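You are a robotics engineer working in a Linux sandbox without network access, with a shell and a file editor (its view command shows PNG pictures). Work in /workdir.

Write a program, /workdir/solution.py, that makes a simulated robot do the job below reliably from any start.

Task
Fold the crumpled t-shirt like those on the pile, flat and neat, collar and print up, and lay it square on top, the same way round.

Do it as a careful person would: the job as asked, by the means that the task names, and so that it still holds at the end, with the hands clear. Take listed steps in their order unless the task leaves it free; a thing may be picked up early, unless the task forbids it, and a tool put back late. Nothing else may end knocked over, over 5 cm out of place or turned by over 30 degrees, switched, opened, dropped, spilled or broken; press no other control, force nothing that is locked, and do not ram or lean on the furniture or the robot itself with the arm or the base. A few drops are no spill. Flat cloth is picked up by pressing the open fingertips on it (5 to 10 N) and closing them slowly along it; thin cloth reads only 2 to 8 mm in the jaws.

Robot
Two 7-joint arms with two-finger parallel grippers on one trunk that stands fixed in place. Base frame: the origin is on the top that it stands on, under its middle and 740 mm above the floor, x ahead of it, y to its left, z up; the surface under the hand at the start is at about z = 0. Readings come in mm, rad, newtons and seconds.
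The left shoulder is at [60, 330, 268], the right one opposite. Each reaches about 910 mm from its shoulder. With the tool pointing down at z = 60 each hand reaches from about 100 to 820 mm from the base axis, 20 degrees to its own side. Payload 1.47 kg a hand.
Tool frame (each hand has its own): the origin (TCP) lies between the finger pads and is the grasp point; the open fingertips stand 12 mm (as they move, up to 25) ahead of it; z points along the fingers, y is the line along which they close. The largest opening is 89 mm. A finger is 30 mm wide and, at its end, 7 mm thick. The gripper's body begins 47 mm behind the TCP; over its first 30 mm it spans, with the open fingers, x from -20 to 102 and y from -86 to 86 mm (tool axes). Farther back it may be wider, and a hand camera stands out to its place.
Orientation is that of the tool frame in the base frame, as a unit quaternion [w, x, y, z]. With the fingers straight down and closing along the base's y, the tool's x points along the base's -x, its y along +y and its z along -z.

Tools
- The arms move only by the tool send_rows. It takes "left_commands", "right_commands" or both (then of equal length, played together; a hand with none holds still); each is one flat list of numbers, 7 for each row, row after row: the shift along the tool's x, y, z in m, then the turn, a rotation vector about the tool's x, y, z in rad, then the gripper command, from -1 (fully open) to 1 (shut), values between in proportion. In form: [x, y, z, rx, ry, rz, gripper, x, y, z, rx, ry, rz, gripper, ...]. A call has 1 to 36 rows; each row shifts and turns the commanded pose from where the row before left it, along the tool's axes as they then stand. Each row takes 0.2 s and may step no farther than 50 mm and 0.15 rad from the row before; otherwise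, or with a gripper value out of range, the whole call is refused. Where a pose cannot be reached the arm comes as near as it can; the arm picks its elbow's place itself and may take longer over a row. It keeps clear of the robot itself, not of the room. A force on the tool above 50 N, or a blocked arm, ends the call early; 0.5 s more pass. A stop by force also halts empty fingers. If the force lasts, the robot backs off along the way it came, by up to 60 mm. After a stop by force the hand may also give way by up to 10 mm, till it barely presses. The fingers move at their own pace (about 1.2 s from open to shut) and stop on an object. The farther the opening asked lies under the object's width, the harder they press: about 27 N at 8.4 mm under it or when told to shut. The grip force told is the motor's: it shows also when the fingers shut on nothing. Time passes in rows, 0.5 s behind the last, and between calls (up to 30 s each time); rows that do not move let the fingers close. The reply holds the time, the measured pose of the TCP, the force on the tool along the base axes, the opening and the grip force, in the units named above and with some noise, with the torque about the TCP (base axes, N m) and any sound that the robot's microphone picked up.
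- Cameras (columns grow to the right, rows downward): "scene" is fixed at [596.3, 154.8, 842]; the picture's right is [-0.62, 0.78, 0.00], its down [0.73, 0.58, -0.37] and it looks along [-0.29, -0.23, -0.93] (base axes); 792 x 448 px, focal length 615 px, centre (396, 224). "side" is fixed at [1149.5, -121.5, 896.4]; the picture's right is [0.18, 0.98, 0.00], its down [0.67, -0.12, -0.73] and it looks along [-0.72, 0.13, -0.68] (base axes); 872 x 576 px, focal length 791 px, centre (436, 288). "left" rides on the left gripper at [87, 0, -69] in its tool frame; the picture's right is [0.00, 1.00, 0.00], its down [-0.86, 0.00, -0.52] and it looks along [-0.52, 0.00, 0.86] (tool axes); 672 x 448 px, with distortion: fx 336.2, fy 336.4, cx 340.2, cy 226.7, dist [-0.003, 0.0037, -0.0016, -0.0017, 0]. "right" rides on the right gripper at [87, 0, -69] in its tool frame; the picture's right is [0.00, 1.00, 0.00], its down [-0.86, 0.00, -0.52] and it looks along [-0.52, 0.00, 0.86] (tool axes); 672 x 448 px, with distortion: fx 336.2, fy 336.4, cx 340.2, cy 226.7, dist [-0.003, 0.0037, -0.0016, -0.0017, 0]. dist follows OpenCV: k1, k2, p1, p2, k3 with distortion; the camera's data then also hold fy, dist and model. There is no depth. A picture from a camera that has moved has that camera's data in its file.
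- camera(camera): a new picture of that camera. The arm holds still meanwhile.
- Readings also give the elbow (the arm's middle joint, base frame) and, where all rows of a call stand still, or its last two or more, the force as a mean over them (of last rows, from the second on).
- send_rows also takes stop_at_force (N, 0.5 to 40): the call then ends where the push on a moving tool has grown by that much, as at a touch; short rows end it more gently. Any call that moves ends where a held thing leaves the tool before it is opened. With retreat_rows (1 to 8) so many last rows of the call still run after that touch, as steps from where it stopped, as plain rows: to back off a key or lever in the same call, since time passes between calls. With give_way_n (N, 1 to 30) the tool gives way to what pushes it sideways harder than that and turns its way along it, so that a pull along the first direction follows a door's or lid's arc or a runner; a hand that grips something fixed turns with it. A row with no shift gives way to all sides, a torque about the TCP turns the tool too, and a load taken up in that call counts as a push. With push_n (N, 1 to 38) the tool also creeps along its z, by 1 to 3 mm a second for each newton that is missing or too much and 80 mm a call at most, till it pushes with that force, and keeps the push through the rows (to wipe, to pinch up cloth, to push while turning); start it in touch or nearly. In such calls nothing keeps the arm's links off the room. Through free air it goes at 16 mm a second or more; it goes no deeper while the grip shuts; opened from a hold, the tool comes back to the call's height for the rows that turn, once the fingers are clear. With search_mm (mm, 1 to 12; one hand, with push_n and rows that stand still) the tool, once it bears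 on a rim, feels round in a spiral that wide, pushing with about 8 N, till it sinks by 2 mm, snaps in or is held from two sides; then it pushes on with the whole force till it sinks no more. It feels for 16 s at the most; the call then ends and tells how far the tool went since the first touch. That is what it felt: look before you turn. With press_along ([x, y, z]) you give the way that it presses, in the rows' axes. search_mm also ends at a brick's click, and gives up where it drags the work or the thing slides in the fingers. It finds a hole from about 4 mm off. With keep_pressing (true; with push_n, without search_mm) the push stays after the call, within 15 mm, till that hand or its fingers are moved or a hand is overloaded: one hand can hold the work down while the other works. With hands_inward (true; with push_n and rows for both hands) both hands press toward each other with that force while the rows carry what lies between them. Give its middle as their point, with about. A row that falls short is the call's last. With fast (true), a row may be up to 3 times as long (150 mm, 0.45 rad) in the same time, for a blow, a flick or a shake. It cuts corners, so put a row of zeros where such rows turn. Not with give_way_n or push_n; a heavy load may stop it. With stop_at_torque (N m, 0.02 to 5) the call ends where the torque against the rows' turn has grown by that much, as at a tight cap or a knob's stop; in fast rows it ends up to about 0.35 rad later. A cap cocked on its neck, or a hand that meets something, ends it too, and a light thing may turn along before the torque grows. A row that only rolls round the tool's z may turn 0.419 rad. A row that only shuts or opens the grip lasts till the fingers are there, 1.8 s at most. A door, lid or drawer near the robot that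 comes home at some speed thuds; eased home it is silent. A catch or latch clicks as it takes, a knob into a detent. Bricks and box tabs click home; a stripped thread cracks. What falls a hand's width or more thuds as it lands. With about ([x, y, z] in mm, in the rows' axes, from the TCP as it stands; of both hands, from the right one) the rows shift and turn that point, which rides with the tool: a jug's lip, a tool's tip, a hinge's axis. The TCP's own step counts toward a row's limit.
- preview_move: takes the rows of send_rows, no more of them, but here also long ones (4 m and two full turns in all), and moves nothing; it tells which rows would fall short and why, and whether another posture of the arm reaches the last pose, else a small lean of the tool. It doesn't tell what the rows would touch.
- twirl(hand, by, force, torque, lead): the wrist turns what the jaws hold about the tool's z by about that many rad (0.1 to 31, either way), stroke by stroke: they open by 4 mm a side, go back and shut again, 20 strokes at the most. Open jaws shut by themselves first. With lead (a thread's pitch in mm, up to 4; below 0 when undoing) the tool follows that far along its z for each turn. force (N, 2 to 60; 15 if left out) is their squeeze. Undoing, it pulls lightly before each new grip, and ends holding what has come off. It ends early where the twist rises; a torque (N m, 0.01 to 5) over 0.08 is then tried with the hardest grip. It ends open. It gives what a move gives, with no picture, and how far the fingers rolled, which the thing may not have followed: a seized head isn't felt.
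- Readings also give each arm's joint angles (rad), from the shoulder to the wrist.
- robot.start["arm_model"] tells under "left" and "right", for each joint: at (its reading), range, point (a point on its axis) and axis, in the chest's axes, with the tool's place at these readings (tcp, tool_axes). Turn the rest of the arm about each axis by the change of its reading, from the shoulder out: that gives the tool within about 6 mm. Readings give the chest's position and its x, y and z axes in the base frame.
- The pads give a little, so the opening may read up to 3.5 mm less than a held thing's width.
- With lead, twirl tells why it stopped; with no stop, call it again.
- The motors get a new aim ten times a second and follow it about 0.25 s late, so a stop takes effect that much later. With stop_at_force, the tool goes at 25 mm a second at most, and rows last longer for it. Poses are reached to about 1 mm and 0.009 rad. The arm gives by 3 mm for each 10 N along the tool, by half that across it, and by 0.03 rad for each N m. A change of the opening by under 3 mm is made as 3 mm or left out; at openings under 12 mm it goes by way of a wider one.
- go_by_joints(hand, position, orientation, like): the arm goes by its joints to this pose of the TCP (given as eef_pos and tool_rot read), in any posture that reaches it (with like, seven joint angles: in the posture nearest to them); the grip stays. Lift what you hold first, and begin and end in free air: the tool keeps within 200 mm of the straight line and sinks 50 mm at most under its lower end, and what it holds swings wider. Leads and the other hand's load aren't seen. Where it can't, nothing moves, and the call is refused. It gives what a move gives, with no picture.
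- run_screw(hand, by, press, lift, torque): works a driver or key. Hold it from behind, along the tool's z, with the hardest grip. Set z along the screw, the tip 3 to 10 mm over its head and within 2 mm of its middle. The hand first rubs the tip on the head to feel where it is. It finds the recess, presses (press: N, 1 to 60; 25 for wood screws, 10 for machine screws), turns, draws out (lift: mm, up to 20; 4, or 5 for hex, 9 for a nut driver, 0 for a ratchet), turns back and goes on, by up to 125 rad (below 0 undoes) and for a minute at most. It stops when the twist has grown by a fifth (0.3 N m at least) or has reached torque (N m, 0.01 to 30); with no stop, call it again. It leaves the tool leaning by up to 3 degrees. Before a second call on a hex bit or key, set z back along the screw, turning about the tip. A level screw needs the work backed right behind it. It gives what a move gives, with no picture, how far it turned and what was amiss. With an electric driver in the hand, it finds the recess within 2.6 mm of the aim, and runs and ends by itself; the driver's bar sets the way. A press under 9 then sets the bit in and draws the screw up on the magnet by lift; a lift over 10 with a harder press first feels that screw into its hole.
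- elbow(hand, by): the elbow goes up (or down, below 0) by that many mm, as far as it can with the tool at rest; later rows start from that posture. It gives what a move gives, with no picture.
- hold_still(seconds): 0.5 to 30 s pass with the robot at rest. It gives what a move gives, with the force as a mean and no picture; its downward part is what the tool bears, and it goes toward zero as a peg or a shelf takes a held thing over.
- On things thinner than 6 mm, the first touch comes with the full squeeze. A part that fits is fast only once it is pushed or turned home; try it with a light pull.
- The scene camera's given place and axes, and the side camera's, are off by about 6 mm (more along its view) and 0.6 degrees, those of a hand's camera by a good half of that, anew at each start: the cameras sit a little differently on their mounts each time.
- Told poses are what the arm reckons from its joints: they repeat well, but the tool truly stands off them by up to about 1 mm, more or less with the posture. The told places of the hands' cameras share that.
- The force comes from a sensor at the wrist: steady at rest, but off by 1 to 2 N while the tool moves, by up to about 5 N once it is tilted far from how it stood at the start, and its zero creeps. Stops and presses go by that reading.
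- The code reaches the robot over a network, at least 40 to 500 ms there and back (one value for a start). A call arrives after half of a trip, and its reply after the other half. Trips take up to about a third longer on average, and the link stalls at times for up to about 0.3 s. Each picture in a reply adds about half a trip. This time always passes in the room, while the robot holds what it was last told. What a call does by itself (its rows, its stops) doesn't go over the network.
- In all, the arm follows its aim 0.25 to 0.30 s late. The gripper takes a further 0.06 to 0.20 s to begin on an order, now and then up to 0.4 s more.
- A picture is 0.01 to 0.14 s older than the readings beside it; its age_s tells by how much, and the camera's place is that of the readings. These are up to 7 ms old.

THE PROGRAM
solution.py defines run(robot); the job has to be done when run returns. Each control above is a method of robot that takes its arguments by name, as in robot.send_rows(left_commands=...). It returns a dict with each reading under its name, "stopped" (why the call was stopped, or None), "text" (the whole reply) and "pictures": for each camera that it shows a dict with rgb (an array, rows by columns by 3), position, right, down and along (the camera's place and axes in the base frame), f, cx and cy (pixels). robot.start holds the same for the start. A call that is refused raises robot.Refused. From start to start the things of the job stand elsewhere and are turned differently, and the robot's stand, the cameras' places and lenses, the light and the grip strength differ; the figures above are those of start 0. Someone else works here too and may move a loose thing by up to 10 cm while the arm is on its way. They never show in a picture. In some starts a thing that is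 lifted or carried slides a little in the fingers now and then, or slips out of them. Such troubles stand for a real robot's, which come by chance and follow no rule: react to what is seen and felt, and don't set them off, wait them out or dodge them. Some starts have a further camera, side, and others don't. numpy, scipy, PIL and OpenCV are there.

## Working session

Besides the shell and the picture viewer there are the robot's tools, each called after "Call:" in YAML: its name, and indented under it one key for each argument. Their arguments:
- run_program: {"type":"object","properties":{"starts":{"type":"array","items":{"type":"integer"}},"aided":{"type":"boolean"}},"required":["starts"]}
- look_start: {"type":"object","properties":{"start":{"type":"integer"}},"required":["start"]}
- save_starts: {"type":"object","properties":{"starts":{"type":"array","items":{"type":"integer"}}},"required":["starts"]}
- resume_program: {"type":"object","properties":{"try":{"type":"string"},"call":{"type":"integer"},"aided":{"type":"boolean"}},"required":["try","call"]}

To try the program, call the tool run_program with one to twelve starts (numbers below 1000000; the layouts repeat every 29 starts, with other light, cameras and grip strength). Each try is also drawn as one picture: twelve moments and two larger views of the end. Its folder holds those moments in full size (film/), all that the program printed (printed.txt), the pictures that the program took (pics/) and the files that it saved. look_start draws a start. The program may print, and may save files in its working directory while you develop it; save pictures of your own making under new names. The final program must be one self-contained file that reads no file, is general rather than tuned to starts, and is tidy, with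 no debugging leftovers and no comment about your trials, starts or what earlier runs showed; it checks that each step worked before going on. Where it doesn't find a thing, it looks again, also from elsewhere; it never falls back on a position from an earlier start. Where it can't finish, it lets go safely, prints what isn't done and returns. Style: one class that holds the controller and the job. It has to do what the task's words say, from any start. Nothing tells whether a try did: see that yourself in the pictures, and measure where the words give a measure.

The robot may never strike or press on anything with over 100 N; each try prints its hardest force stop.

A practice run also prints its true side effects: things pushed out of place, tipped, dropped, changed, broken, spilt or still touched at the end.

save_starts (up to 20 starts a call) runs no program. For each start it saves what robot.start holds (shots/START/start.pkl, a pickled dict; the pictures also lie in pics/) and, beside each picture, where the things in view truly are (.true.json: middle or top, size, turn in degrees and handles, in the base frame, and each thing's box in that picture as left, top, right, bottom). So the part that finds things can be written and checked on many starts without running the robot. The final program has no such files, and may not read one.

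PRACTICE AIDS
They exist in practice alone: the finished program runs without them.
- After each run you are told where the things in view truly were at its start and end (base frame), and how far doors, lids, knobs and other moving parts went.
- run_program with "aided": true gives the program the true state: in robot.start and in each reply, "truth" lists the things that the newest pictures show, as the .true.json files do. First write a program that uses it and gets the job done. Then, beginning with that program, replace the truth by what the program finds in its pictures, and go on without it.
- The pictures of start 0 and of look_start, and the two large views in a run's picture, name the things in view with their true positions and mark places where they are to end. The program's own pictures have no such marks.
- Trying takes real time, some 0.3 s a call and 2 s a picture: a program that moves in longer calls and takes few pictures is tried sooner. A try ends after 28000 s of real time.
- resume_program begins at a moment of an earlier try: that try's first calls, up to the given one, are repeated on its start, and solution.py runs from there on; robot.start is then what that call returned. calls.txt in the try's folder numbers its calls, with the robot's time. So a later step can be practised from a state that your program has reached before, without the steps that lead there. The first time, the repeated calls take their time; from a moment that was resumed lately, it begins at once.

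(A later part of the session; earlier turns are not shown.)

```bash
cd /workdir; sed -n 420,780p w/main.py
```

```text
            if len(todo) == 2 and all(norm(state[4:]) < 12 for state in todo.values()):
                self.fingers(todo, closing, push_n=force + attempt)
            else:
                for h in todo:
                    self.fingers([h], closing, push_n=force + attempt, press_along=self.axes(h).inv().apply(-UP).tolist())
            todo = {h: state for h, state in todo.items() if not self.holds(h) or self.width(h) < least * (attempt == 0)}
            if not todo:
                return places
            self.fingers(todo, [wide])
            for h in todo:
                inward = 12 * unit(azimuth(places[other(h)] - places[h]) if len(places) == 2 else ridge)
                todo[h], places[h] = todo[h] + stance(inward, 0, 0), places[h] + inward
        raise RuntimeError("a pinch stays empty")

    def release(self, hands, sweep=0j, opening=34.0):
        """Let go, brush the pinched ridge over by sweep, and rise."""
        self.fingers(hands, [opening])
        ends = {h: self.state(h) + stance(sweep, 2, 0) for h in hands}
        shifts = self.apart({h: flat(end) for h, end in ends.items()}, 230)
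        self.move({h: [end, end + stance(0.1 * sweep, 30, 0), end * [1, 1, 1, 1, 0.6, 0.6] + stance(shifts[h], 90, 0)]
                   for h, end in ends.items()}, slack=80)

    def stretch(self, limit, pull):
        """Draw the hands apart until the cloth between them is taut."""
        middle, angle, _ = self.pair()
        self.carry([(middle, angle, limit, self.tip("left")[2], 0j)], step=25, stop_at_force=pull, slack=80)
        return self.pair()[2]

    # ------------------------------------------------------------------ seeing

    @staticmethod
    def project(picture, points):
        """Columns, rows and depths of points in a picture."""
        d = points - np.asarray(picture["position"])
        depth = np.maximum(d @ np.asarray(picture["along"]), 1e-3)
        x, y = (np.clip(d @ np.asarray(picture[axis]) / depth, -3, 3) for axis in ("right", "down"))
        k1, k2, p1, p2, k3 = picture.get("dist", (0,) * 5)
        r2 = np.minimum(x * x + y * y, 4)
        s = 1 + k1 * r2 + k2 * r2 ** 2 + k3 * r2 ** 3
        x, y = x * s + 2 * p1 * x * y + p2 * (r2 + 2 * x * x), y * s + p1 * (r2 + 2 * y * y) + 2 * p2 * x * y
        return x * picture["f"] + picture["cx"], y * picture.get("fy", picture["f"]) + picture["cy"], depth

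    def study(self, hand, picture):
        """Add layers to a hand's picture: which pixels are not hidden by the robot, and which are cloth."""
        rgb = cv2.GaussianBlur(picture["rgb"].astype(np.float32), (0, 0), 0.7)
        grey = rgb.mean(2)
        rgb /= self.white.setdefault(hand, np.median(rgb[grey >= 0.75 * np.percentile(grey, 98)], 0))
        red, blue = rgb[..., 0], rgb[..., 2]
        hidden = ((rgb.max(2) < 0.42) & (blue < 1.35 * red + 0.02)).astype(np.uint8)
        hidden[:int(0.58 * len(rgb))] = 0
        hidden = cv2.dilate(cv2.morphologyEx(hidden, cv2.MORPH_OPEN, np.ones((5, 5))), np.ones((11, 11)))
        cloth = ndimage.binary_fill_holes(ndimage.binary_opening(blue > 1.45 * red + 0.02, np.ones((2, 2))))
        robot = np.zeros_like(hidden)
        for h in HANDS:
            centres, radii = self.body(h, self.state(h)[None], np.array([self.now[h + "_elbow"]], float))
            count = len(radii) - 8 * (h == hand)
            for u, v, depth, radius in zip(*self.project(picture, centres[0, :count]), radii):
                if depth > 1.2 * radius:
                    cv2.circle(robot, (int(u), int(v)), int(1.3 * radius * picture["f"] / depth), 1, -1)
        clear = (hidden == 0) & (cloth | (robot == 0))
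        layers = dict(clear=clear, cloth=2.0 * cloth - 1, orange=(red - blue > 0.12) & cloth, pale=red)
        return dict(picture, **{name: layer.astype(np.float32) for name, layer in layers.items()})

    def view(self, hands=HANDS):
        self.views = [self.study(h, self.call("camera", camera=h)["pictures"][h]) for h in hands]

    def look(self, place, hands=HANDS, z=435.0):
        """Aim the cameras of free hands at a place and take pictures."""
        back = np.arange(100.0, 460.0, 30.0)
        states = {h: np.tile(self.state(h), (len(back), 1)) for h in HANDS}
        for h in hands:
            aim = place + (150j if h == "left" else -150j) * (len(hands) - 1) - flat(self.shoulder[h])
            out = np.clip(abs(aim) - back, 260, 620)
            lean = 31 + np.degrees(np.arctan2(abs(aim) - 100 - out, z + 125))
            states[h] = self.reachable(h, self.upright(h, flat(self.shoulder[h]) + out * unit(azimuth(aim)), z, lean))
            self.grip[h] = OPEN
        k = np.argmax(np.minimum(self.clearance(states["left"], states["right"]), 70))
        self.travel({h: [states[h][k]] for h in hands}, rest=1, slack=200)
        for h in hands:
            if self.wound(h) or norm(self.tip(h) - states[h][k, :3]) > 40:
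                self.unwind(h)
                self.move({h: [states[h][k]]}, rest=1, slack=200)
        self.view(hands)

    def sample(self, view, layer, places, z):
        u, v, _ = self.project(view, solid(places, z))
        return ndimage.map_coordinates(view[layer], [v, u], order=1)

    def shade(self, layer, places, z):
        """A layer's value at these places, as a mean over the pictures that show them."""
        weights = [self.sample(view, "clear", places, z) for view in self.views]
        total = sum(w * self.sample(view, layer, places, z) for w, view in zip(weights, self.views))
        return total / np.maximum(sum(weights), 0.5)

    def cloth(self, places, height=6.0, floor=0.0, pile=False):
        """1 where cloth of this height lies, -1 where none does, and 0 where the pictures don't tell.

        The pile has the shirt's colour, so unless pile is set, what is seen against it doesn't count."""
        total, weight = 0.0, 0.0
        for view in self.views:
            value = np.minimum(*(self.sample(view, "cloth", places, floor + z) for z in (0, height)))
            known = self.sample(view, "clear", places, floor + height / 2)
            if not pile:
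                eye = view["position"]
                above = places + (flat(eye) - places) * PILE_TOP / eye[2]
                known *= (np.maximum(self.on_pile(places), self.on_pile(above)) < -12) | (value < 0)
                known *= local(self.brink, places).real < 0
            total, weight = total + value * known, weight + known
        return total / np.maximum(weight, 0.5)

    def edge(self, frame, start, way, guess, band=8.0, **options):
        """How far the cloth reaches from a local place along a local way; where that is hidden, about the guess."""
        line = patch(0, guess + 170, -band, band, 2.0)
        total = np.cumsum(self.cloth(world(frame, start + way * line), **options).mean(1))
        before_gap = np.cumsum(np.maximum.accumulate(total) - total > 4) == 0
        level = line[before_gap & (total > total[before_gap].max() - 0.6), 0].real + 1
        return float(level.mean() if np.ptp(level) < 16 else np.clip(guess, level[0], level[-1]))

    def border(self, frame, start, way, guess, offsets, **options):
        """Fit a line to an edge: its distance from start, the turn that squares the frame with it, its roughness."""
        ends = [self.edge(frame, start + 1j * way * offset, way, guess, **options) for offset in offsets]
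        slope, distance = np.polyfit(offsets, ends, 1)
        return distance, unit(-np.degrees(np.arctan(slope))), np.abs(ends - distance - slope * np.array(offsets)).max()

    def outline(self, near, radius, **options):
        """The places that the largest piece of cloth around here covers."""
        places = near + patch(-radius, radius, -radius, radius, 3.0)
        labels, count = ndimage.label(ndimage.binary_opening(self.cloth(places, **options) > 0.3, np.ones((3, 3))))
        if not count:
            raise RuntimeError("the shirt is not in sight")
        return places[labels == 1 + np.argmax(np.bincount(labels.ravel())[1:])]

    @staticmethod
    def extreme(points, way):
        """The point that lies farthest along way."""
        reach = (points * abs(way) / way).real
        tips = points[reach > reach.max() - 7]
        return tips[np.argmin(abs(tips - tips.mean()))]

    def end(self, points, way):
        """Where to pinch the piece of cloth that reaches farthest along way, and the azimuth from its tip inward."""
        tip = self.extreme(points, way)
        inward = azimuth(points[abs(points - tip) < 45].mean() - tip)
        return tip + 26 * unit(inward), inward

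    def prints(self, near, radius, z):
        """The frames of the prints that are seen around a place, the nearest first."""
        places = near + patch(-radius - 110, radius + 110, -radius - 110, radius + 110, 2.5)
        orange = self.shade("orange", places, z)
        labels, count = ndimage.label(ndimage.binary_dilation(orange > 0.3, iterations=5))
        frames = []
        for label in range(1, count + 1):
            points, weights = places[labels == label], orange[labels == label]
            centre = np.average(points, weights=weights)
            across = unit(azimuth(np.average((points - centre) ** 2, weights=weights)) / 2)
            ends = np.percentile(((points[weights > 0.3] - centre) / across).real, [1, 99])
            text = patch(18, 46, -60, 60, 4.0)
            sides = [self.shade("pale", centre + way * text, z).mean() for way in (1j * across, -1j * across)]
            if ends[1] - ends[0] > 125 and abs(sides[0] - sides[1]) > 0.08 and abs(centre - near) < radius:
                frames.append((centre + across * ends.mean(), 1j * across * np.sign(sides[0] - sides[1])))
        return sorted(frames, key=lambda frame: abs(frame[0] - near))

    def on_pile(self, places, frame=None):
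        """How far these places are inside the pile's outline."""
        inner = local(frame or self.pile, places) - PILE_MIDDLE
        return np.minimum(PILE_LENGTH / 2 - abs(inner.real), PILE_WIDTH / 2 - abs(inner.imag))

    def find_pile(self, near, radius):
        """Find the print that has the outline of a folded shirt around it. Tells whether there was one."""
        inner = PILE_MIDDLE + patch(-150, 130, -115, 115, 10.0)
        outer = PILE_MIDDLE + patch(-120, 120, -170, 170, 20.0)[:, [0, -1]]
        for frame in self.prints(near, radius, PILE_TOP):
            inside, outside = (self.cloth(world(frame, part), 0, PILE_TOP, True) for part in (inner, outer))
            if (inside < -0.5).mean() < 0.03 and (inside > 0.5).mean() > 0.5 and (outside < -0.5).mean() > 0.25:
                self.pile = frame
                return True
        return False

    def find_brink(self):
        """Find the table's far edge, the sharpest step from pale to dark beyond the pile's fold. Tells whether there was one."""
        line = patch(100, 480, -900, 900, 4.0)[:, ::6]
        best = []
        for way in -self.pile[1] * unit(np.arange(-30, 31)):
            places = self.pile[0] + way * line
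            pale, clear = self.shade("pale", places, 0), self.shade("clear", places, 0) > 0.9
            table = (self.cloth(places, pile=True) < 0) & clear
            step = np.clip(pale[:-4] - pale[4:], -0.2, 0.2) * table[:-4] * table[4:]
            score = ndimage.uniform_filter1d(step.sum(1), 3)
            best.append((score.max(), self.pile[0] + way * line[score.argmax() + 2, 0].real, way))
        score, *frame = max(best, key=lambda found: found[0])
        if score < 2:
            return False
        self.brink = frame
        return True

    def headroom(self):
        """How far the table is seen to go on past the pile's far side."""
        places = world(self.pile, PILE_MIDDLE - 1j * (PILE_WIDTH / 2 + 50) - patch(-100, 140, 0, 300, 10.0))
        pale = np.median(self.shade("pale", places, 0), 0)
        return 40.0 + 10 * np.cumprod(pale > max(0.8 * pale[:4].max(), 0.5)).sum()

    # ------------------------------------------------------------------ choosing where to work

    def trespass(self, places):
        """How far these places are off the free part of the table."""
        posts = [(0j, 45)] + [(flat(self.shoulder[h]), 63) for h in HANDS]
        depth = local(self.brink, places).real
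        back = min(local(self.brink, post).real for post, _ in posts) - 60
        aside = np.minimum(abs(np.imag(places)) - 440, 400 - np.real(places))
        return np.max([self.on_pile(places), depth, back - depth, aside] + [r - abs(places - post) for post, r in posts], 0)

    def crowding(self, places, weight, bay=None):
        """How bad it is for cloth to lie at these places. Far over the table's edge it must never lie."""
        depth = np.maximum(self.trespass(places), self.on_pile(places, bay))
        return weight * (excess(depth + 35) + 0.02 * excess(depth + 130)) + 0.3 * excess(local(self.brink, places).real - 30)

    def effort(self, places, z):
        """How awkward it is for the hands to be at these places; a hand that has none waits in its berth."""
        cost, arms = 0.0, []
        for h in HANDS:
            base = flat(self.shoulder[h])
            place = np.asarray(places.get(h, self.berth(h)))
            arms.append(base + (place - base)[..., None] * np.linspace(0.3, 1, 5))
            if h in places:
                reach = abs(place - base)
                nearest = np.interp(z, (0, 20, 450, 620, 720), (225, 190, 150, 150, 290))
                cost = cost + excess(reach - 690) + excess(nearest - reach) + excess(150 - abs(arms[-1]).min(-1))
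                cost = cost + 0.2 * (z < 200) * excess(local(self.brink, place).real + 60) + excess(100 + 0.12 * z - place.real)
                cost = cost + excess(np.minimum(abs(place.imag) - 420, 430 - place.real)) * (z < 200)
        return cost + excess(210 - abs(arms[0][..., None] - arms[1][..., None, :]).min((-1, -2)))

    def plan(self, cloth, moments, then, bay=None):
        """The cost and the frame of the best site for a drape.

        cloth: (local place, weight) of what is to lie on the free table. moments: (hands' local places, z) on the
        way. then: the hands' local places for the next pinch. bay: where the pile is to stand by then."""
        def cost(frame):
            def at(places):
                return {h: world(frame, place) for h, place in places.items()}
            room = sum(self.crowding(world(frame, place), weight, bay) for place, weight in cloth)
            way = sum(self.effort(at(places), z) for places, z in moments) / len(moments)
            return room + 2 * way + self.effort(at(then), 0) + 0.005 * abs(frame[0] - here)

        here = self.pair()[0]
        origins, ways = patch(60, 780, -420, 420, 30.0), unit(np.arange(0, 360, 10))
        for _ in range(2):
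            origins, ways = (grid.ravel() for grid in np.meshgrid(origins, ways))
            costs = cost((origins, ways))
            frame = origins[costs.argmin()], ways[costs.argmin()]
            origins, ways = frame[0] + patch(-30, 30, -30, 30, 6.0), frame[1] * unit(np.arange(-10, 11, 2))
        return costs.min(), frame

    def nook(self, hand, wish, z, clear_of=()):
        """The state near the wish in which a hand is at ease: over the table, or clear of these states of the other."""
        places = wish + patch(-300, 300, -300, 300, 20.0).ravel()
        states = self.upright(hand, places, z)
        cost = 0.1 * abs(places - wish) + self.effort({hand: places}, z)
        cost += excess(200 - abs((places + flat(self.tip(hand))) / 2 - flat(self.shoulder[hand])))
        if not clear_of:
            cost += self.crowding(places, 0.1) + 0.3 * excess(local(self.brink, places).real + 90)
        for busy in clear_of:
            arms = {hand: self.reachable(hand, states), other(hand): self.reachable(other(hand), busy)}
            cost += excess(70 - self.gap(arms["left"], arms["right"])) + 0.2 * excess(280 - abs(places - flat(busy)))
        return states[cost.argmin()]

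    @staticmethod
    def moments(holds, way, path):
        """The hands' local places and heights along a path of (offset along way from the holds, z)."""
        return [({h: place + way * offset for h, place in holds.items()}, z) for offset, z in path]

    @staticmethod
    def drape_path(hang, drag, floor=0.0):
        """The path on which hanging cloth of this length comes to lie straight behind the hands."""
        return [(-hang - drag - 10, floor + hang + 35), (30 - 0.6 * (hang + drag), floor + 0.6 * hang), (-35, floor + 70)]

    # ------------------------------------------------------------------ draping

    def hoist(self, z, shift=0j):
        middle, angle, span = self.pair()
        self.carry([(middle + shift, angle, span, z, 0j)], slack=60)

    def landing(self, places, floor, back, splay):
        """The heights and the lean with which the hands set their holds down, pointing back along the cloth if they can."""
        leans = back * np.array([28, 20, 10, 0])
        cost, states, heights = -2 * abs(leans), [], []
        for h, place, aside in zip(HANDS, places, splay):
            z = max(floor, PILE_TOP * (self.on_pile(place) > -40))
            states.append(self.reachable(h, stance(place, z, self.state(h)[3], leans + aside)))
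            heights.append(z + 8 + self.depth(states[-1], 34))
            cost += 3 * self.strain(h, states[-1]) + heights[-1]
        k = np.argmin(cost + 2 * np.maximum(40 - self.clearance(*states), 0))
        return np.array(heights)[:, k], leans[k]

    def drape(self, frame, holds, way, path, span, floor=None, step=40.0, gaze=0.0):
        """Bring the hanging shirt over the start of the path and run along it.

        With a floor, the holds are set down on it. With gaze, each hand ends tilted so far back along the cloth."""
        middle, line = (holds["left"] + holds["right"]) / 2, holds["left"] - holds["right"]
        angle = 90 + wrap(azimuth(frame[1] * line) - 90)
        ways = [(world(frame, middle + way * offset), angle, span, z, 0j) for offset, z in path]
        here, facing, _ = self.pair()
        self.carry([(here + (ways[0][0] - here) * 0.25, facing + (angle - facing) * 0.25, span, path[0][1], 0j), ways[0]], rest=2, slack=60)
        ways[-1] = (*ways[-1][:4], -frame[1] * way * gaze)
        if floor is not None:
            z, lean = self.landing([world(frame, holds[h]) for h in HANDS], floor, -frame[1] * way, self.splay(angle, span))
            ways[-1] = (*ways[-1][:2], (span + abs(line)) / 2, np.maximum(ways[-1][3], z + 20), lean)
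            ways.append((world(frame, middle), angle, abs(line), z, lean))
        self.carry(ways[1:], step=step, slack=60)

    # ------------------------------------------------------------------ the job

    def survey(self):
        """Find the pile and the table's edge."""
        for h in HANDS:
            self.unwind(h)
        self.view()
        for elsewhere in (None, 450 + 400j, 650 + 100j, 500 - 350j):
            if elsewhere is not None:
                self.look(elsewhere, z=520)
            if self.find_pile(450 + 0j, 750) and self.find_brink():
                places = patch(300, 440, -100, 100, 10.0)
                self.middle = places.flat[np.argmin(self.trespass(places) + 0.3 * abs(places - 400))]
                if not self.home:
                    robot = local(self.brink, 0j)
                    room = abs(robot.real) + abs(robot.imag - local(self.brink, world(self.pile, PILE_MIDDLE)).imag)
                    self.leeway = max(min(ROOM - room, self.headroom() - 50), 0)
                return
        raise RuntimeError("the pile or the table's edge is not in sight")

    def take_lobe(self):
        """Pinch the lobe that sticks out farthest from the lying shirt, and tell with which hand."""
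        places = patch(0, 900, -700, 700, 4.0)
        for elsewhere in (None, 420, 420 - 250j, 420 + 250j):
            if elsewhere is not None:
                self.look(elsewhere)
            inside = ndimage.distance_transform_edt(self.cloth(places, 40) > 0.3)
            if inside.max() > 8:
                break
        else:
            if self.stacked:
                return self.take_back()
            raise RuntimeError("the shirt is not in sight")
        middle = places.flat[inside.argmax()]
        self.look(middle)
        hand, place, ridge = self.lobe(self.outline(middle, 360, height=12))
        self.make_way(hand)
        self.pinch({hand: place}, ridge, thickness=20)
        return hand

    def lobe(self, points):
        """The hand, the place and the ridge for the point that is farthest from the cloth's broad parts."""
        cells = np.round([(points.real - points.real.min()) / 3, (points.imag - points.imag.min()) / 3]).astype(int) + 1
        mask = np.zeros(cells.max(1) + 2, bool)
        mask[tuple(cells)] = True
        inside = 3 * ndimage.distance_transform_edt(ndimage.binary_fill_holes(mask))
        out, nearest = ndimage.distance_transform_edt(inside < min(45, inside.max()), return_indices=True)
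        efforts = np.array([self.effort({h: points}, 0) + 15 * (h == "left") for h in HANDS])
        k = np.argmax(3 * out[tuple(cells)] - 0.5 * efforts.min(0) - 0.3 * excess(self.trespass(points) + 15))
        way = flat(cells[:, k] - nearest[:, cells[0, k], cells[1, k]])
        return (HANDS[efforts[:, k].argmin()], *self.end(points[abs(points - points[k]) < 75], way or 1))
```

```bash
cd /workdir; sed -n 780,1140p w/main.py
```

```text
    def take_back(self):
        """Pinch the shirt that lies badly on the pile by a shoulder, and tell with which hand."""
        frame = self.top_print() or self.pile
        self.make_way("right")
        self.pinch({"right": world(frame, SHOULDER - 30 + 90j)}, azimuth(-frame[1]), opening=60, thickness=50)
        return "right"

    def take_end(self, free, near, way):
        """Pinch the end that the last picture shows trailing along way, with the other hand out of the way."""
        holder = other(free)
        place, ridge = self.end(self.outline(near, 300), way)
        arms = {holder: self.state(holder)[None], free: self.reachable(free, self.upright(free, place, 0))}
        if self.gap(arms["left"], arms["right"])[0] < 25:
            self.travel({holder: [self.nook(holder, flat(self.tip(holder)), 200, [arms[free][0]])]}, slack=200)
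            self.look(place, [free], 370)
            place, ridge = self.end(self.outline(place, 300), way)
        self.pinch({free: place}, ridge)

    def take_lowest(self, holder):
        """Let the shirt hang from one hand, trail its lowest tip on the table and take that with the other."""
        free = other(holder)
        path = self.moments({holder: 0j}, 1, [(-100, 800), (280, 600), (400, 400)])
        cloth = [(place + side, weight) for place, weight in ((-30, 1), (70, 1), (180, 0.3), (330, 0.05)) for side in (80j, -80j)]
        _, frame = self.plan(cloth, path, {holder: 400, free: 20})
        here = self.state(holder)
        way = [self.upright(holder, world(frame, places[holder]), z) for places, z in path]
        self.travel({free: [self.waiting(free)] * 2, holder: [stance(flat(here), max(here[2], 380), here[3]), way[0]]}, rest=3, slack=60)
        self.move({holder: way[1:]}, slack=60)
        self.look(world(frame, 60), [free], 370)
        self.take_end(free, world(frame, 60), -frame[1])

    def hand_over(self, holder):
        """Take the lowest tip with the other hand, let go of the old hold, and tell which hand holds now."""
        self.take_lowest(holder)
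        self.fingers([holder], [60])
        return other(holder)

    def spread(self):
        """Raise both holds, draw them apart and tell how far they go."""
        half = 0.5j * np.clip(norm(self.tip("left") - self.tip("right")) - 20, 250, 560)
        self.travel({h: [self.state(h) + stance(0j, max(70 - self.tip(h)[2], 0), 0), self.upright(h, self.middle + side, 560)]
                     for h, side in zip(HANDS, (half, -half))}, slack=60)
        return self.stretch(730, 3.0)

    def find_hem(self, frame, least):
        """The frame on the hem, pointing outward, if at least this share of a hem's outline is seen about here."""
        across = np.linspace(-1, 1, 13)
        bow = 20 * (1 - across ** 2)
        inner = np.r_[bow - 14 + 200j * across, -60 + 150j * across[::3], -40 + 195j, -40 - 195j, -65 + 190j, -65 - 190j]
        outer = np.r_[bow + 14 + 230j * across, -5 + 252j, -5 - 252j, -30 + 255j, -30 - 255j]
        origins, ways = (grid.ravel() for grid in np.meshgrid(
            world(frame, patch(-110, 140, -130, 130, 8.0)), frame[1] * unit(np.arange(-24, 25, 3))))
        seen = self.cloth(world((origins[:, None], ways[:, None]), np.r_[inner, outer]))
        score = np.c_[seen[:, :len(inner)], -seen[:, len(inner):]].mean(1)
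        best = score > score.max() - 0.01
        return (origins[best].mean(), unit(azimuth(ways[best].mean()))) if score.max() >= least else None

    def take_corners(self, hem, order):
        """Pinch the side seams just inside the corners of the hem; order tells which hand takes which."""
        points, places = local(hem, self.outline(hem[0], 330)), {}
        for h, side in zip(order, (1j, -1j)):
            near = points[abs(points - 220 * side) < 70]
            start = (self.extreme(near, 1 + side) if len(near) else 220 * side) - 32 - 60 * side
            places[h] = world(hem, start + side * (min(self.edge(hem, start, side, 60), 85) - 18))
        self.pinch(places, azimuth(hem[1]) + 90)

    def drape_site(self, free, span, side):
        """The cost, the frame, the holds, the path and the place of the lowest tip for draping what hangs below two holds."""
        holds = {"left": side * span / 2, "right": -side * span / 2}
        if span > DIAGONAL:
            path, tip = [(-110, 490), (170, 310)], 0.4 * holds[free]
            cloth = [(tip + 20 + 50j, 1), (tip + 20 - 50j, 1), (tip - 80, 1), (-tip, 0.05), (tip - 210, 0.1), (-tip - 210, 0.1)]
            then = {free: tip, other(free): 0.8 * holds[other(free)] - 230}
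        else:
            path, tip = [(-60, 575), (180, 335)], 130 - 0.3 * holds[free] if span < SHORT else -20
            cloth = [(place, weight) for way in (1j, -1j) for place, weight in (
                (10 + SIDE * way, 1), (-30 + SIDE * way, 1), (-90 + SIDE * way, 0.2), (tip, 0.5), (-230 + 150 * way, 0.03), (-300, 0.02))]
            then = {"left": side * 210 - 30, "right": -side * 210 - 30}
        return (*self.plan(cloth, self.moments(holds, -1, path), then), holds, path, tip)

    def take_below(self, free, span):
        """Drape what hangs below the two holds. If that is the hem, take its corners and tell so; else take its tip with one hand."""
        holder = other(free)
        _, frame, holds, path, tip = min((self.drape_site(free, span, side) for side in (1j, -1j)), key=lambda site: site[0])
        self.drape(frame, holds, -1, path, span - 12)
        tip, nook = world(frame, tip), self.nook(free, world(frame, 0.55 * holds[free] - 235), 120)
        self.travel({free: [nook], holder: [self.nook(holder, world(frame, 0.8 * holds[holder] - 230), 200, [nook, self.upright(free, tip, 0)])]}, slack=80)
        self.release([free], opening=60)
        self.look(tip, [free], 400)
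        if not (460 < span < 700 and self.find_hem(frame, 0.96 if span < SHORT else 0.91)):
            self.take_end(free, tip, frame[1])
            return False
        self.travel({holder: [self.nook(holder, world(frame, 0.5 * holds[holder] - 245), 120)]}, slack=80)
        self.release([holder], opening=60)
        self.look(world(frame, -40))
        hem = self.find_hem(frame, 0.75)
        if not hem:
            raise RuntimeError("the hem doesn't lie flat")
        self.take_corners(hem, HANDS if holds["left"].imag > 0 else HANDS[::-1])
        return True

    def take_first(self):
        """Get one hand a hold at a tip of the shirt and the pile out of the way, and tell which hand that is."""
        kept = next((h for h in HANDS if self.holds(h)), None)
        holder, bunched = kept or self.take_lobe(), self.stacked or kept and self.shirt
        self.shirt, self.stacked = None, False
        home = self.home or self.pile
        depot = world(home, -1j * self.leeway), home[1]
        if abs(local(depot, self.pile[0]).imag) > 40:
            if holder == "left":
                holder, bunched = self.hand_over(holder), False
            self.slide_pile(depot)
        return self.hand_over(holder) if bunched else holder

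    def open_out(self):
        """Go from tip to tip until the hands hold the two corners of the hem.

        Below a sleeve hangs the far corner of the hem, below these two the other sleeve, and below both sleeves the
        hem. How far the hands can be drawn apart tells which tips they hold, and so which of them has to let go."""
        holder = self.take_first()
        self.take_lowest(holder)
        free, span = other(holder), 0
        for count in range(7):
            before, span = span, self.spread()
            if before > DIAGONAL and span < SHORT or count in (3, 5):
                free = other(free)
            if self.take_below(free, span):
                return
        raise RuntimeError("the hem doesn't come to hang straight")

    def share(self, frame, ends):
        """Give two local places to the hands, whichever way is easier."""
        return min((dict(zip(HANDS, order)) for order in (ends, ends[::-1])),
                   key=lambda holds: self.effort({h: world(frame, place) for h, place in holds.items()}, 0))

    def lay_out(self):
        """Lay the shirt out from its hem with the print up; the hem's end is let down in pleats."""
        end = FOLD - 160
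        path = [(-540, 695), (-245, 480), (-115, 372), (0, 250)]
        holds = {"left": end + 215j, "right": end - 215j}
        cloth = [(place, weight) for side in (1j, -1j) for place, weight in (
            (SHOULDER + 150 * side, 0.02), (50 + 270 * side, 0.02), (20 + 90 * side, 0.3), (FOLD + 80 * side, 0.5),
            (FOLD + SIDE * side, 1), (end + SIDE * side, 0.3))]
        _, frame = self.plan(cloth, self.moments(holds, -1, path + [(0, 30)]), {"left": FOLD + 210j, "right": FOLD - 210j})
        room = [abs(world(frame, holds[h] - path[-2][0] - 170) - flat(self.shoulder[h])) for h in HANDS]
        gaze = np.interp(room, (90, 160), (15, 45))
        span = self.spread()
        if not 360 < span < 510:
            raise RuntimeError("the hands don't hold the hem")
        self.drape(frame, holds, -1, path[:-1], span - 10, gaze=gaze)
        self.view()
        prints = [found for found in self.prints(frame[0], 190, 6) if abs(found[0] - self.pile[0]) > 60]
        if not prints or abs(azimuth(prints[0][1] / frame[1])) > 25:
            raise RuntimeError("the shirt doesn't come to lie with its print up")
        self.carry([(world(frame, end - offset), self.pair()[1], span - 15, z, 0j) for offset, z in (path[-1], (0, 32))], slack=60)
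        self.release(HANDS, opening=50)
        self.shirt = frame

    def find_shirt(self, z):
        """Look for the print where the shirt was laid, and from elsewhere if it isn't there."""
        for aside in (0, -120):
            self.look(world(self.shirt, 20) + aside)
            self.find_pile(self.pile[0], 130)
            frames = [frame for frame in self.prints(self.shirt[0], 160, z) if abs(frame[0] - self.pile[0]) > 150]
            if frames:
                return frames[0]
        raise RuntimeError("the print is not in sight")

    def halve(self):
        """Pinch both side seams at the fold, and drape the shirt with the hem half under the chest."""
        frame = self.find_shirt(6)
        frame = frame[0], unit(azimuth(frame[1] + self.shirt[1]))
        widths = [min(self.edge(frame, FOLD - 40 * k, side, SIDE, band=12) + 10 * k for k in (0, 1)) for side in (1j, -1j)]
        if not 400 < sum(widths) < 520:
            raise RuntimeError("the shirt doesn't lie flat")
        ends = self.share(frame, [FOLD + 1 + side * (width - 18) for side, width in zip((1j, -1j), widths)])
        lip = 21
        holds = {h: FOLD + lip + 220j * np.sign(place.imag) for h, place in ends.items()}
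        path = self.drape_path(COLLAR - FOLD - lip, 30)
        crease = {"left": SHOULDER - 22 + 1j * CREASE, "right": FOLD + 18 + 1j * CREASE}
        cloth = [(crease["left"] + 10 + 20j, 1.5), (crease["left"] + 10 - 20j, 1.5), (40 + 1j * CREASE, 1), (crease["right"], 1),
                 (FOLD + 1j * SIDE, 0.1), (50 + 300j, 0.01), (COLLAR, 0.02), (40, 0.3), (FOLD, 0.3), (FOLD - 1j * CREASE, 0.05),
                 (FOLD - 180j, 0.02), (SHOULDER - 100j, 0.005)]
        _, site = self.plan(cloth, self.moments(holds, -1, path + [(0, 20)]), crease, self.bay())
        self.pinch({h: world(frame, place) for h, place in ends.items()}, azimuth(frame[1]) + 90,
                   {h: world(site, place) for h, place in holds.items()}, opening=2 * lip)
        self.hoist(200)
        self.drape(site, holds, -1, path, self.stretch(510, 3.5) - 5, floor=0)
        self.release(HANDS, -25 * site[1])
        self.shirt = site

    def overreach(self, pile):
        """By how much the far crease is beyond the right hand's reach if the pile stands in this frame."""
        farthest = world(pile, complex(FOLD + 18, CENTRE - CREASE - 10 - BEYOND))
        return abs(farthest - flat(self.shoulder["right"])) - REACH

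    def bay(self):
        """Where the pile has to stand for the right hand to reach across it: as little toward that hand as will do."""
        home = self.home or self.pile
        origins = world(home, 1j * np.arange(min(local(home, self.pile[0]).imag, 0), 400.0, 5.0))
        return origins[np.argmax(self.overreach((origins, home[1])) < 0)], home[1]

    def beside(self, frame, side, gap):
        """The state in which the left hand stands on the table this far from a side of the pile."""
        out = frame[1] * side
        place = world(frame, PILE_MIDDLE + side * (PILE_WIDTH / 2 + 18 + gap))
        state = self.reachable("left", stance(place, 10, azimuth(out)))
        lean, z = flat(state[0, 4:]), self.depth(state, self.grip["left"])[0] + (5 if self.grip["left"] < OPEN else -5)
        return stance(place + 0.5 * out * max((lean / out).real, 0), z, azimuth(out), lean)

    def shove(self, goal):
        """Slide the pile sideways toward this frame with the left hand's fingertips.

        Both tips have to meet the lowest shirt. Open, they keep the pile from turning; a hand that has to lean
        holds them together instead, and goes only a part of the way."""
        side = -1j * np.sign(local(self.pile, goal[0]).imag)
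        self.grip["left"] = OPEN
        lean = norm(self.beside(self.pile, side, 25)[4:])
        if lean > 5:
            self.grip["left"], way = 16, goal[0] - self.pile[0]
            goal = self.pile[0] + way * min(1, (40 + 4.5 * lean) / abs(way)), goal[1]
        start, end, clear = self.beside(self.pile, side, 25), self.beside(goal, side, 0), self.beside(goal, side, 25)
        self.make_way("left")
        self.travel({"left": [start + stance(0j, rise, 0) for rise in (160, 62)]}, slack=40)
        self.move({"left": [start]}, stop_at_force=8)
        if self.tip("left")[2] > start[2] + 7:
            raise RuntimeError("the fingers don't get down beside the pile")
        self.home = self.home or self.pile
        self.move({"left": [end]}, step=25)
        self.pile = goal
        self.move({"left": [clear, clear + stance(0j, 130, 0)]}, slack=40)

    def draw_pile(self):
        """Slide the pile as far toward the right hand as that needs to reach across it."""
        for _ in range(4):
            self.look(world(self.pile, PILE_MIDDLE), ["left"])
            if not self.find_pile(self.pile[0], 160):
                self.survey()
            if self.overreach(self.pile) < 14:
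                return
            self.shove(self.bay())
        raise RuntimeError("the pile doesn't come within reach")

    def top_print(self):
        """Look down on the pile with the nearest free hand and tell the frame of the print on top, if one is seen."""
        hand = min(HANDS, key=lambda h: (self.holds(h), abs(self.pile[0] - flat(self.shoulder[h]))))
        self.make_way(hand)
        self.look(world(self.pile, PILE_MIDDLE), [hand])
        return next(iter(self.prints(self.pile[0], 130, PILE_TOP + 25 * self.stacked)), None)

    def slide_pile(self, goal):
        """Slide the pile sideways to this frame; the print on top shows how far it has come."""
        before = None
        for _ in range(4):
            if abs(local(goal, self.pile[0]).imag) < 20:
                return
            before, start = before or self.top_print(), self.pile
            self.shove(goal)
            after = self.top_print()
            if before and after:
                self.pile = world(after, local(before, start[0])), start[1] * after[1] / before[1]
            before = after
        raise RuntimeError("the pile doesn't slide to its place")

    def return_pile(self):
        if self.home:
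            self.slide_pile(self.home)
            self.home = None

    def squared(self, frame):
        """The print's frame squared with the fold edge, and where that edge lies in it."""
        distance, turn, _ = self.border(frame, 0j, -1, -FOLD, np.linspace(-170, 130, 9), height=10)
        if abs(azimuth(turn)) > 12 or abs(distance + FOLD) > 35:
            raise RuntimeError("the fold doesn't lie square under the print")
        return (frame[0], frame[1] * turn), -distance

    def tuck(self):
        """Hang the halved shirt from one crease, lay its other side on the pile first and the rest back over that."""
        frame, fold = self.squared(self.find_shirt(10))
        lip, line = 28, CREASE - 6
        hang, far = SLEEVE + line - lip, lip - 2 * CREASE - 4
        path = [(offset, z + PILE_TOP) for offset, z in (
            (far + hang - 235, hang + 35), (far + 85 - BEYOND, 355), (far - BEYOND, 280), (far + 25 - BEYOND, 260), (far + 45, 225), (-35, 70))]
        shoulder = min(self.edge(frame, 1j * CREASE, 1, SHOULDER, height=10), SHOULDER + 10, 2 * fold - HEM + 5)
        options = shoulder - np.arange(22.0, 70.0, 4.0) + 1j * line
        ends = {"left": options[np.argmin(np.maximum(self.on_pile(world(frame, options)), -36))], "right": complex(fold + 18, line)}
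        site = world(self.pile, complex(PILE_MIDDLE - (fold + COLLAR - 22) / 2, CENTRE)), self.pile[1]
        taken = self.pinch({h: world(frame, end) for h, end in ends.items()}, azimuth(frame[1]),
                           {h: world(site, end - 1j * lip) for h, end in ends.items()}, opening=62, force=8, thickness=12, least=4.4)
        holds = {h: local(frame, place) - 1j * (lip + 4) for h, place in taken.items()}
        self.hoist(200, -70j * frame[1])
        span = self.stretch(abs(holds["left"] - holds["right"]) * 1.1, 4.5) - 4
        self.stacked = True
        self.drape(site, holds, 1j, path, span, floor=PILE_TOP + 8, step=30)
        self.release(HANDS, 25j * site[1])

    def inspect(self):
        """Compare the shirt on the pile with the pile's own top shirt."""
        frame = self.top_print()
        if not frame:
            raise RuntimeError("the print doesn't show on top of the pile")
        offset, turn = local(self.pile, frame[0]), azimuth(frame[1] / self.pile[1])
        beyond = -self.on_pile(self.outline(world(self.pile, PILE_MIDDLE), 330, height=0, floor=PILE_TOP + 10, pile=True)).min()
        print(f"The print lies {offset.real:.0f} mm along and {offset.imag:.0f} mm across from the pile's, turned by {turn:.0f} degrees; "
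              f"the cloth reaches {beyond:.0f} mm past the pile's edges.")
        if abs(offset.real) > 30 or abs(offset.imag) > 25 or abs(turn) > 8 or beyond > 25:
            raise RuntimeError("the shirt doesn't lie square on the pile")

    def attempt(self, *steps):
        """Run each of these steps, whether or not the ones before it work."""
        for step in steps:
            try:
                step()
            except TROUBLE as trouble:
                print("While getting clear:", trouble)

    def put_down(self, hand):
        """Lay what a hand holds on the free part of the table."""
        self.travel({hand: [self.nook(hand, self.middle, z) for z in (500, 60)]}, slack=80)
        self.release([hand], opening=60)

    def recover(self, keep):
        """Get both arms free. With keep, one hand may keep its hold."""
        held = [h for h in HANDS if self.holds(h)][-1:]
        free = [h for h in HANDS if h not in held]
        self.attempt(lambda: self.fingers(free, [60]),
                     lambda: self.travel({h: [self.state(h) + stance(side, max(200 - self.tip(h)[2], 0), 0)] for h, side in zip(HANDS, (50j, -50j))}),
                     lambda: self.travel({h: [self.waiting(h)] for h in free}),
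                     lambda: [self.unwind(h) for h in HANDS if self.wound(h)])
        if held and not keep:
            self.stacked = False
            self.attempt(lambda: self.put_down(held[0]), lambda: self.fingers(held, [60]))
        if keep and not any(map(self.holds, HANDS)):
            self.attempt(lambda: self.look(self.middle))

    def work(self):
        """Do the job, starting over from wherever the shirt is when a step doesn't work."""
        for count in range(1, ATTEMPTS + 1):
            try:
                if not self.brink:
                    self.survey()
                for step in (self.open_out, self.lay_out, self.halve, self.draw_pile, self.tuck, self.inspect):
                    step()
                break
            except TROUBLE as trouble:
                again = count < ATTEMPTS and self.now["clock"] < PATIENCE
                print("Starting over:" if again else "The shirt isn't folded neatly onto the pile:", trouble)
                self.recover(again)
                if not again:
                    break
        self.attempt(self.return_pile, lambda: self.travel({h: [self.waiting(h)] for h in HANDS}, slack=80))
        if self.home:
            print("The pile isn't back in its place.")


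def run(robot):
    ShirtFolder(robot).work()
```

```bash
cd /workdir; cat w/dev.py w/var.py w/build.sh w/ed.py; cat /tmp/h.py /tmp/q.py /tmp/l.py; cat dev/show.py
```

```text
# ======================= development wrapper =======================
import time, traceback, functools, os
MOCK = "MOCK" in os.environ
P = {}


def R(x):
    if isinstance(x, dict): return {k[0] if k in HANDS else k: R(v) for k, v in x.items()}
    if isinstance(x, (list, tuple)): return [R(v) for v in x]
    if isinstance(x, np.ndarray): return R(x.tolist())
    if isinstance(x, complex): return f"{azimuth(x):.1f}deg" if abs(abs(x) - 1) < 1e-6 else (round(x.real), round(x.imag))
    if isinstance(x, float): return round(float(x), 1)
    return x


class Dev(ShirtFolder):
    def __init__(self, robot):
        super().__init__(robot)
        self.file, self.t0, self.calls, self.stage, self.top = open("log.txt", "a"), time.time(), 0, "", None
        self.has_side = "side" in robot.start["pictures"] or getattr(robot, "has_side", False)

    def log(self, *a):
        print(f"[{self.calls}] t={self.now['clock']:.0f} w={time.time()-self.t0:.0f}", *a, file=self.file, flush=True)

    def call(self, name, **kw):
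        if self.now["clock"] > P.get("limit", 1e9): raise TimeoutError("dev limit")
        try:
            reply = super().call(name, **kw)
        finally:
            self.calls += 1
        if name != "camera":
            self.log("    ", name[:4], (reply["stopped"] or "")[:70], *[f"|{h[0]} {np.round(self.state(h)).astype(int).tolist()} w={self.width(h)} F={reply[h+'_ft_force']} q={np.round(reply[h+'_joint angles'],1).tolist()}" for h in HANDS])
            for line in reply.get("text", "").split("\n"):
                if any(k in line for k in ("reach", "sound", "short", "slip")): self.log("    !", line[:300])
        for t in reply.get("truth", []):
            if "folded" in t["name"] and name == "camera" and self.stage in ("draw_pile", "slide_pile", "inspect", "test"):
                self.log("   pile", {k: v for k, v in t.items() if k not in ("box",)})
            if "work" in t["name"] and name == "camera":
                self.log("   truth", np.round(t["own_corners"]).astype(int).tolist(), np.round(t["neck"]).astype(int).tolist(), {k: v for k, v in t.items() if k not in ("own_corners", "neck", "name", "box")})
        return reply

    def snap(self, tag):
        if self.has_side and not MOCK and P.get("snaps", True):
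            try: self.call("camera", camera="side"); self.log("SIDE", self.stage, tag)
            except RuntimeError: self.has_side = False

    def view(self, hands=HANDS):
        super().view(hands)
        G = patch(-50, 1000, -650, 750, 2.0)[::-1, ::-1]
        top, best = np.zeros(G.shape + (3,), np.float32), np.full(G.shape, 1e9)
        z = {"draw_pile": 40, "test": 40, "inspect": 55, "return_pile": 55, "slide_pile": 45, "take_back": 55}.get(self.stage, 6)
        for h, v in zip(hands, self.views):
            u, w, _ = self.project(v, solid(G, z)); u, w = u.astype("f"), w.astype("f")
            rgb = cv2.remap(v["rgb"].astype("f") / self.white[h], u, w, cv2.INTER_LINEAR)
            d = abs(G - flat(v["position"])) + 1e4 * (cv2.remap(v["clear"], u, w, cv2.INTER_NEAREST) < 0.5) + 1e5 * (rgb.max(2) == 0)
            rgb[d > 1e4] *= 0.6
            top[d < best], best = rgb[d < best], np.minimum(d, best)
        self.top = np.clip(np.maximum(top[..., ::-1], 0) ** 0.8 * 235, 0, 255).astype(np.uint8).copy()
        self.name = f"v{self.calls:03d}_{self.stage}.jpg"
        if self.pile: self.line(world(self.pile, PILE_MIDDLE + np.array([180 + 140j, 180 - 140j, -180 - 140j, -180 + 140j, 180 + 140j])), (0, 200, 0))
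        if self.brink: self.line(world(self.brink, np.array([-1500j, 1500j])), (0, 200, 200))
        self.mark([])

    @staticmethod
    def px(p): return int(round((750 - p.imag) / 2)), int(round((1000 - p.real) / 2))

    def line(self, pts, colour):
        for a, b in zip(pts[:-1], pts[1:]): cv2.line(self.top, self.px(a), self.px(b), colour, 1)

    def mark(self, points, colour=(0, 0, 255)):
        if self.top is not None:
            for p in points: cv2.circle(self.top, self.px(p), 2, colour, -1)
            cv2.imwrite(self.name, self.top, [cv2.IMWRITE_JPEG_QUALITY, 92])

    def pinch(self, places, *a, **k):
        self.log("PINCH", R(places), R(a), R(k)); self.mark(places.values())
        result = super().pinch(places, *a, **k)
        if MOCK: self.log("   HELD", {h: np.round(self.robot.cloth.uv[p[0]]).astype(int).tolist() for h, p in self.robot.cloth.pins.items()})
        return result

    def effort(self, places, z):
        return super().effort(places, z) + 150 * (self.stage == "take_lobe" and bool(P.get("left_first")) and "right" in places)

    def move(self, paths, *a, **k):
        t = self.tracks(paths, 47.0); gap = self.gap(*np.broadcast_arrays(*(t.get(h, self.state(h)[None]) for h in HANDS))).min()
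        if gap < 20: self.log("GAP", round(gap))
        super().move(paths, *a, **k)

    def detour(self, starts, goals):
        t = time.process_time(); ways = super().detour(starts, goals)
        if max(map(len, ways.values())) > 1: self.log("DETOUR", R(ways), round(time.process_time() - t, 2))
        return ways

    def squared(self, frame, *a):
        try: result = super().squared(frame, *a)
        except RuntimeError as e:
            self.log("IGNORED", e); result = frame, FOLD
        self.log("   SQUARED", R(result))
        return result

    def carry(self, ways, **k):
        super().carry(ways, **k)
        if k.get("rest"): self.snap("hang")

    def release(self, hands, *a, **k):
        if self.stage in ("tuck", "stack"): self.snap("laid")
        super().release(hands, *a, **k)


def traced(name):
    def method(self, *a, **k):
        result = getattr(super(Dev, self), name)(*a, **k)
        self.log("  ", name.upper(), R(result))
        return result
    setattr(Dev, name, method)


def staged(name):
    def method(self, *a, **k):
        outer, self.stage = self.stage, name; self.log("=====", name)
        if MOCK: self.robot.single = name not in ("tuck", "stack")
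        try:
            result = getattr(ShirtFolder, name)(self, *a, **k)
        except TROUBLE as e:
            self.log("FAILED", e if isinstance(e, RuntimeError) else traceback.format_exc()); self.snap("failed")
            raise
        if name == "slide_pile": self.stage = outer
        if name in ("draw_pile", "return_pile"): self.snap("end")
        if name == "inspect": self.snap("end")
        return result
    setattr(Dev, name, method)


for _n in ("prints", "border", "end", "stretch", "find_pile", "find_hem", "headroom", "lobe", "nook", "bay"): traced(_n)
for _n in ("survey", "take_lobe", "take_back", "take_lowest", "take_below", "slide_pile", "lay_out", "halve", "tuck", "draw_pile", "return_pile", "inspect", "recover"): staged(_n)
_plan = ShirtFolder.plan
def _logged_plan(self, *a):
    r = _plan(self, *a); self.log("   PLAN", R(r))
    import pickle
    self.__dict__.setdefault("plans", []).append((self.stage, a[3] if len(a) > 3 else self.pile, self.brink, *a[:2], [a[2]], r)); pickle.dump(self.plans, open("plans.pkl", "wb"))
    return r
Dev.plan = _logged_plan


def run(robot):
    x = Dev(robot)
    key = round(robot.start["pictures"]["scene"]["position"][0]) if "scene" in robot.start["pictures"] else 0
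    P.update(VARIANTS.get(key, {}))
    globals().update({k: v for k, v in P.items() if k.isupper()})
    x.log("variant", key, P)
    print("variant", VARIANTS.get(key, {}))
    try:
        MAIN(x)
    except Exception:
        x.log(traceback.format_exc()); print(traceback.format_exc())
    print("clock", x.now["clock"], "stage", x.stage)

KEY = {0: 596, 1: 342, 2: 458, 3: 722, 4: 419, 5: 586, 6: 533, 7: 372, 8: 610, 9: 188, 10: 456, 11: 441, 12: 319, 13: 218, 14: 593, 16: 520, 17: 663, 18: 165, 19: 469,
       20: 470, 21: 573, 22: 616, 23: 557, 24: 414, 25: 647, 26: 623, 27: 608, 28: 532, 29: 558, 42: 549, 46: 556, 52: 590, 58: 655, 81: 572}
VARIANTS = {}
def vary(starts, **k):
    for n in starts: VARIANTS.setdefault(KEY[n], {}).update(k)
P["limit"] = 350
MAIN = lambda x: x.work()

vary([13], left_first=1)
#!/bin/bash
cd /workdir/w; python3 - <<'P'
m=open('main.py').read(); m=m[:m.rindex('def run(robot)')]
open('../solution.py','w').write(m+open('dev.py').read()+open('var.py').read())
P
m=open('/workdir/w/main.py').read()
def rep(a,b,cnt=1):
    global m
    assert m.count(a)>=1,a
    assert cnt==0 or m.count(a)==cnt,(m.count(a),a)
    m=m.replace(a,b)
def cut(start,end,new):
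    global m
    i=m.index(start); j=m.index(end,i)
    m=m[:i]+new+m[j:]
def save(): open('/workdir/w/main.py','w').write(m)
import glob,re,json,sys,numpy as np
N=['H0','H1','S2','S3','N']
for f in sorted(glob.glob(f'runs/{sys.argv[1]}_*/log.txt'),key=lambda f:int(f.split('start')[1].split('/')[0])):
    if len(sys.argv)>2 and f.split('start')[1].split('/')[0] not in sys.argv[2:]: continue
    L=open(f).read().split('\n'); print(f); tips={}; w={}; T=None; stage=''
    for i,l in enumerate(L):
        m=re.findall(r'\|(\w) \[(-?\d+), (-?\d+), (-?\d+).*?\] w=([\d.]+)',l)
        for h,x,y,z,ww in m: tips[h]=np.array([int(x),int(y),int(z)]); w[h]=float(ww)
        if ' truth ' in l:
            c=json.loads(l[l.index('[['):l.index(']]')+2]); n=json.loads(l[l.index(']]')+3:l.index('{')]); T=np.array(c+[n])
        def near(p,flat=False):
            d=np.linalg.norm((T-p)[:,:2 if flat else 3],axis=1); k=np.argsort(d); return f'{N[k[0]]}:{d[k[0]]:.0f}/{N[k[1]]}:{d[k[1]]:.0f}'
        head=l.split(' w=')[0]
        if '=====' in l: stage=l.split()[-1]
        if 'PINCH' in l and stage not in ('halve','tuck','stack'):
            print('  ',head,'pinch',*[f"{h} {x},{y} {near(np.array([int(x),int(y),0]))}" for h,x,y in re.findall(r"'(\w)': \((-?\d+), (-?\d+)\)",l.split('}')[0])])
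        if 'SIDE' in l and 'hang' in l and stage not in ('halve','tuck','stack'): print('  ',head,'  HANG',*[f'{h} {near(tips[h])} w={w[h]}' for h in 'lr'],'span %.0f'%np.linalg.norm(tips['l']-tips['r']),'z',*T[:,2])
        if 'FAILED' in l and 'FAILED' not in ''.join(L[i-3:i]) or '====' in l and 'lay_out' not in l and 'survey' not in l: print('  ',l[:110])
        if 'PRINTS' in l and stage in ('lay_out','change_hands'): print('  ',head,l[l.index('PRINTS'):][:100])
import glob,cv2,sys,re,json,ast,numpy as np
sys.path.insert(0,'/workdir/dev'); from replay import *
from mont import mont
ims=[];labs=[]
for r in sys.argv[1:]:
    b,s=r.split('/'); d=f'/workdir/runs/{b}_start{s}'; L=open(d+'/log.txt').read().split('\n')
    num=lambda l:int(l[1:l.index(']')]) if l.startswith('[') else -1
    i=next(k for k,l in enumerate(L) if '===== inspect' in l)
    pl=[ast.literal_eval(l[l.index('{'):]) for l in L[:i] if '   pile ' in l]
    t=next(l for l in L[i:] if ' truth ' in l); T=ast.literal_eval(t[t.index('{'):])
    j=max(k for k in range(i) if 'FIND_PILE True' in L[k]); m=re.search(r"\((-?\d+), (-?\d+)\), '(-?[\d.]+)deg",L[j-1]); fr=(complex(int(m[1]),int(m[2])),unit(float(m[3])))
    top=[p for p in pl if p['centre'][2]>20]
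    if top and abs(complex(*top[-1]['centre'][:2])-world(fr,41))<30: slab=(complex(*top[-1]['centre'][:2]),unit(top[-1].get('yaw',top[-1].get('turn',0))+90))
    else: slab=(world(fr,41),fr[1]); print('(est)',end='')
    C=np.array(T['corners']); c=local(slab,flat(C)); o=np.argsort(np.angle(c)); 
    sq=[l for l in L[:i] if 'SQUARED' in l][-1].split('SQUARED')[1]
    print(r,[(round(c[k].real),round(c[k].imag),round(C[k,2])) for k in o],'top',T['top_z'],sq,[l.split('BORDER')[1] for l in L[:i] if 'BORDER' in l][-1],'slab-vs-print',np.round(local(fr,slab[0])),round(azimuth(slab[1]/fr[1]),1))
import re,sys
L=open(f'/workdir/runs/{sys.argv[1]}/log.txt').read().split('\n'); a,b=int(sys.argv[2]),int(sys.argv[3]); q=len(sys.argv)>4
for l in L:
    m=re.match(r'\[(\d+)\] t=(\d+) w=(\d+) (.*)',l)
    if not m or not a<=int(m[1])<=b: continue
    s=m[4].strip()
    if s.startswith('variant'): continue
    if s.startswith('truth'): s=s[:s.index('{')]
    if not q: s=re.sub(r' q=\[.*?\]','',s); s=re.sub(r' F=\[.*?\]','',s)
    print(m[1],'t',m[2],s[:330 if q else 190].replace(', ',','))
import sys,re,glob,cv2,os
sys.path.insert(0,'/workdir/dev')
from mont import mont
# show.py out cols width kind(v|s|b) filter runs...
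out,cols,w,kind,flt=sys.argv[1],int(sys.argv[2]),int(sys.argv[3]),sys.argv[4],sys.argv[5]
ims=[];labs=[]
for run in sys.argv[6:]:
    d=f'/workdir/runs/{run}'; items=[]
    tags=[(int(l[1:l.index(']')]),l.split('SIDE ')[1].strip()) for l in open(d+'/log.txt') if ' SIDE ' in l]
    fs=sorted(glob.glob(d+'/pics/*_side.png'))[-len(tags):] if tags else []
    if kind in 'sb': items+=[(k,t,f) for (k,t),f in zip(tags,fs)]
    if kind in 'vb': items+=[(int(os.path.basename(f)[1:4]),'v '+os.path.basename(f)[5:-4],f) for f in glob.glob(d+'/v*.jpg')]
    for k,t,f in sorted(items):
        if re.search(flt,t):
            im=cv2.imread(f); ims.append(cv2.resize(im,(700,int(700*im.shape[0]/im.shape[1])))); labs.append(f"{run.split('start')[1]}:{k} {t}")
cv2.imwrite(out,mont(ims,cols,w,labs))
```

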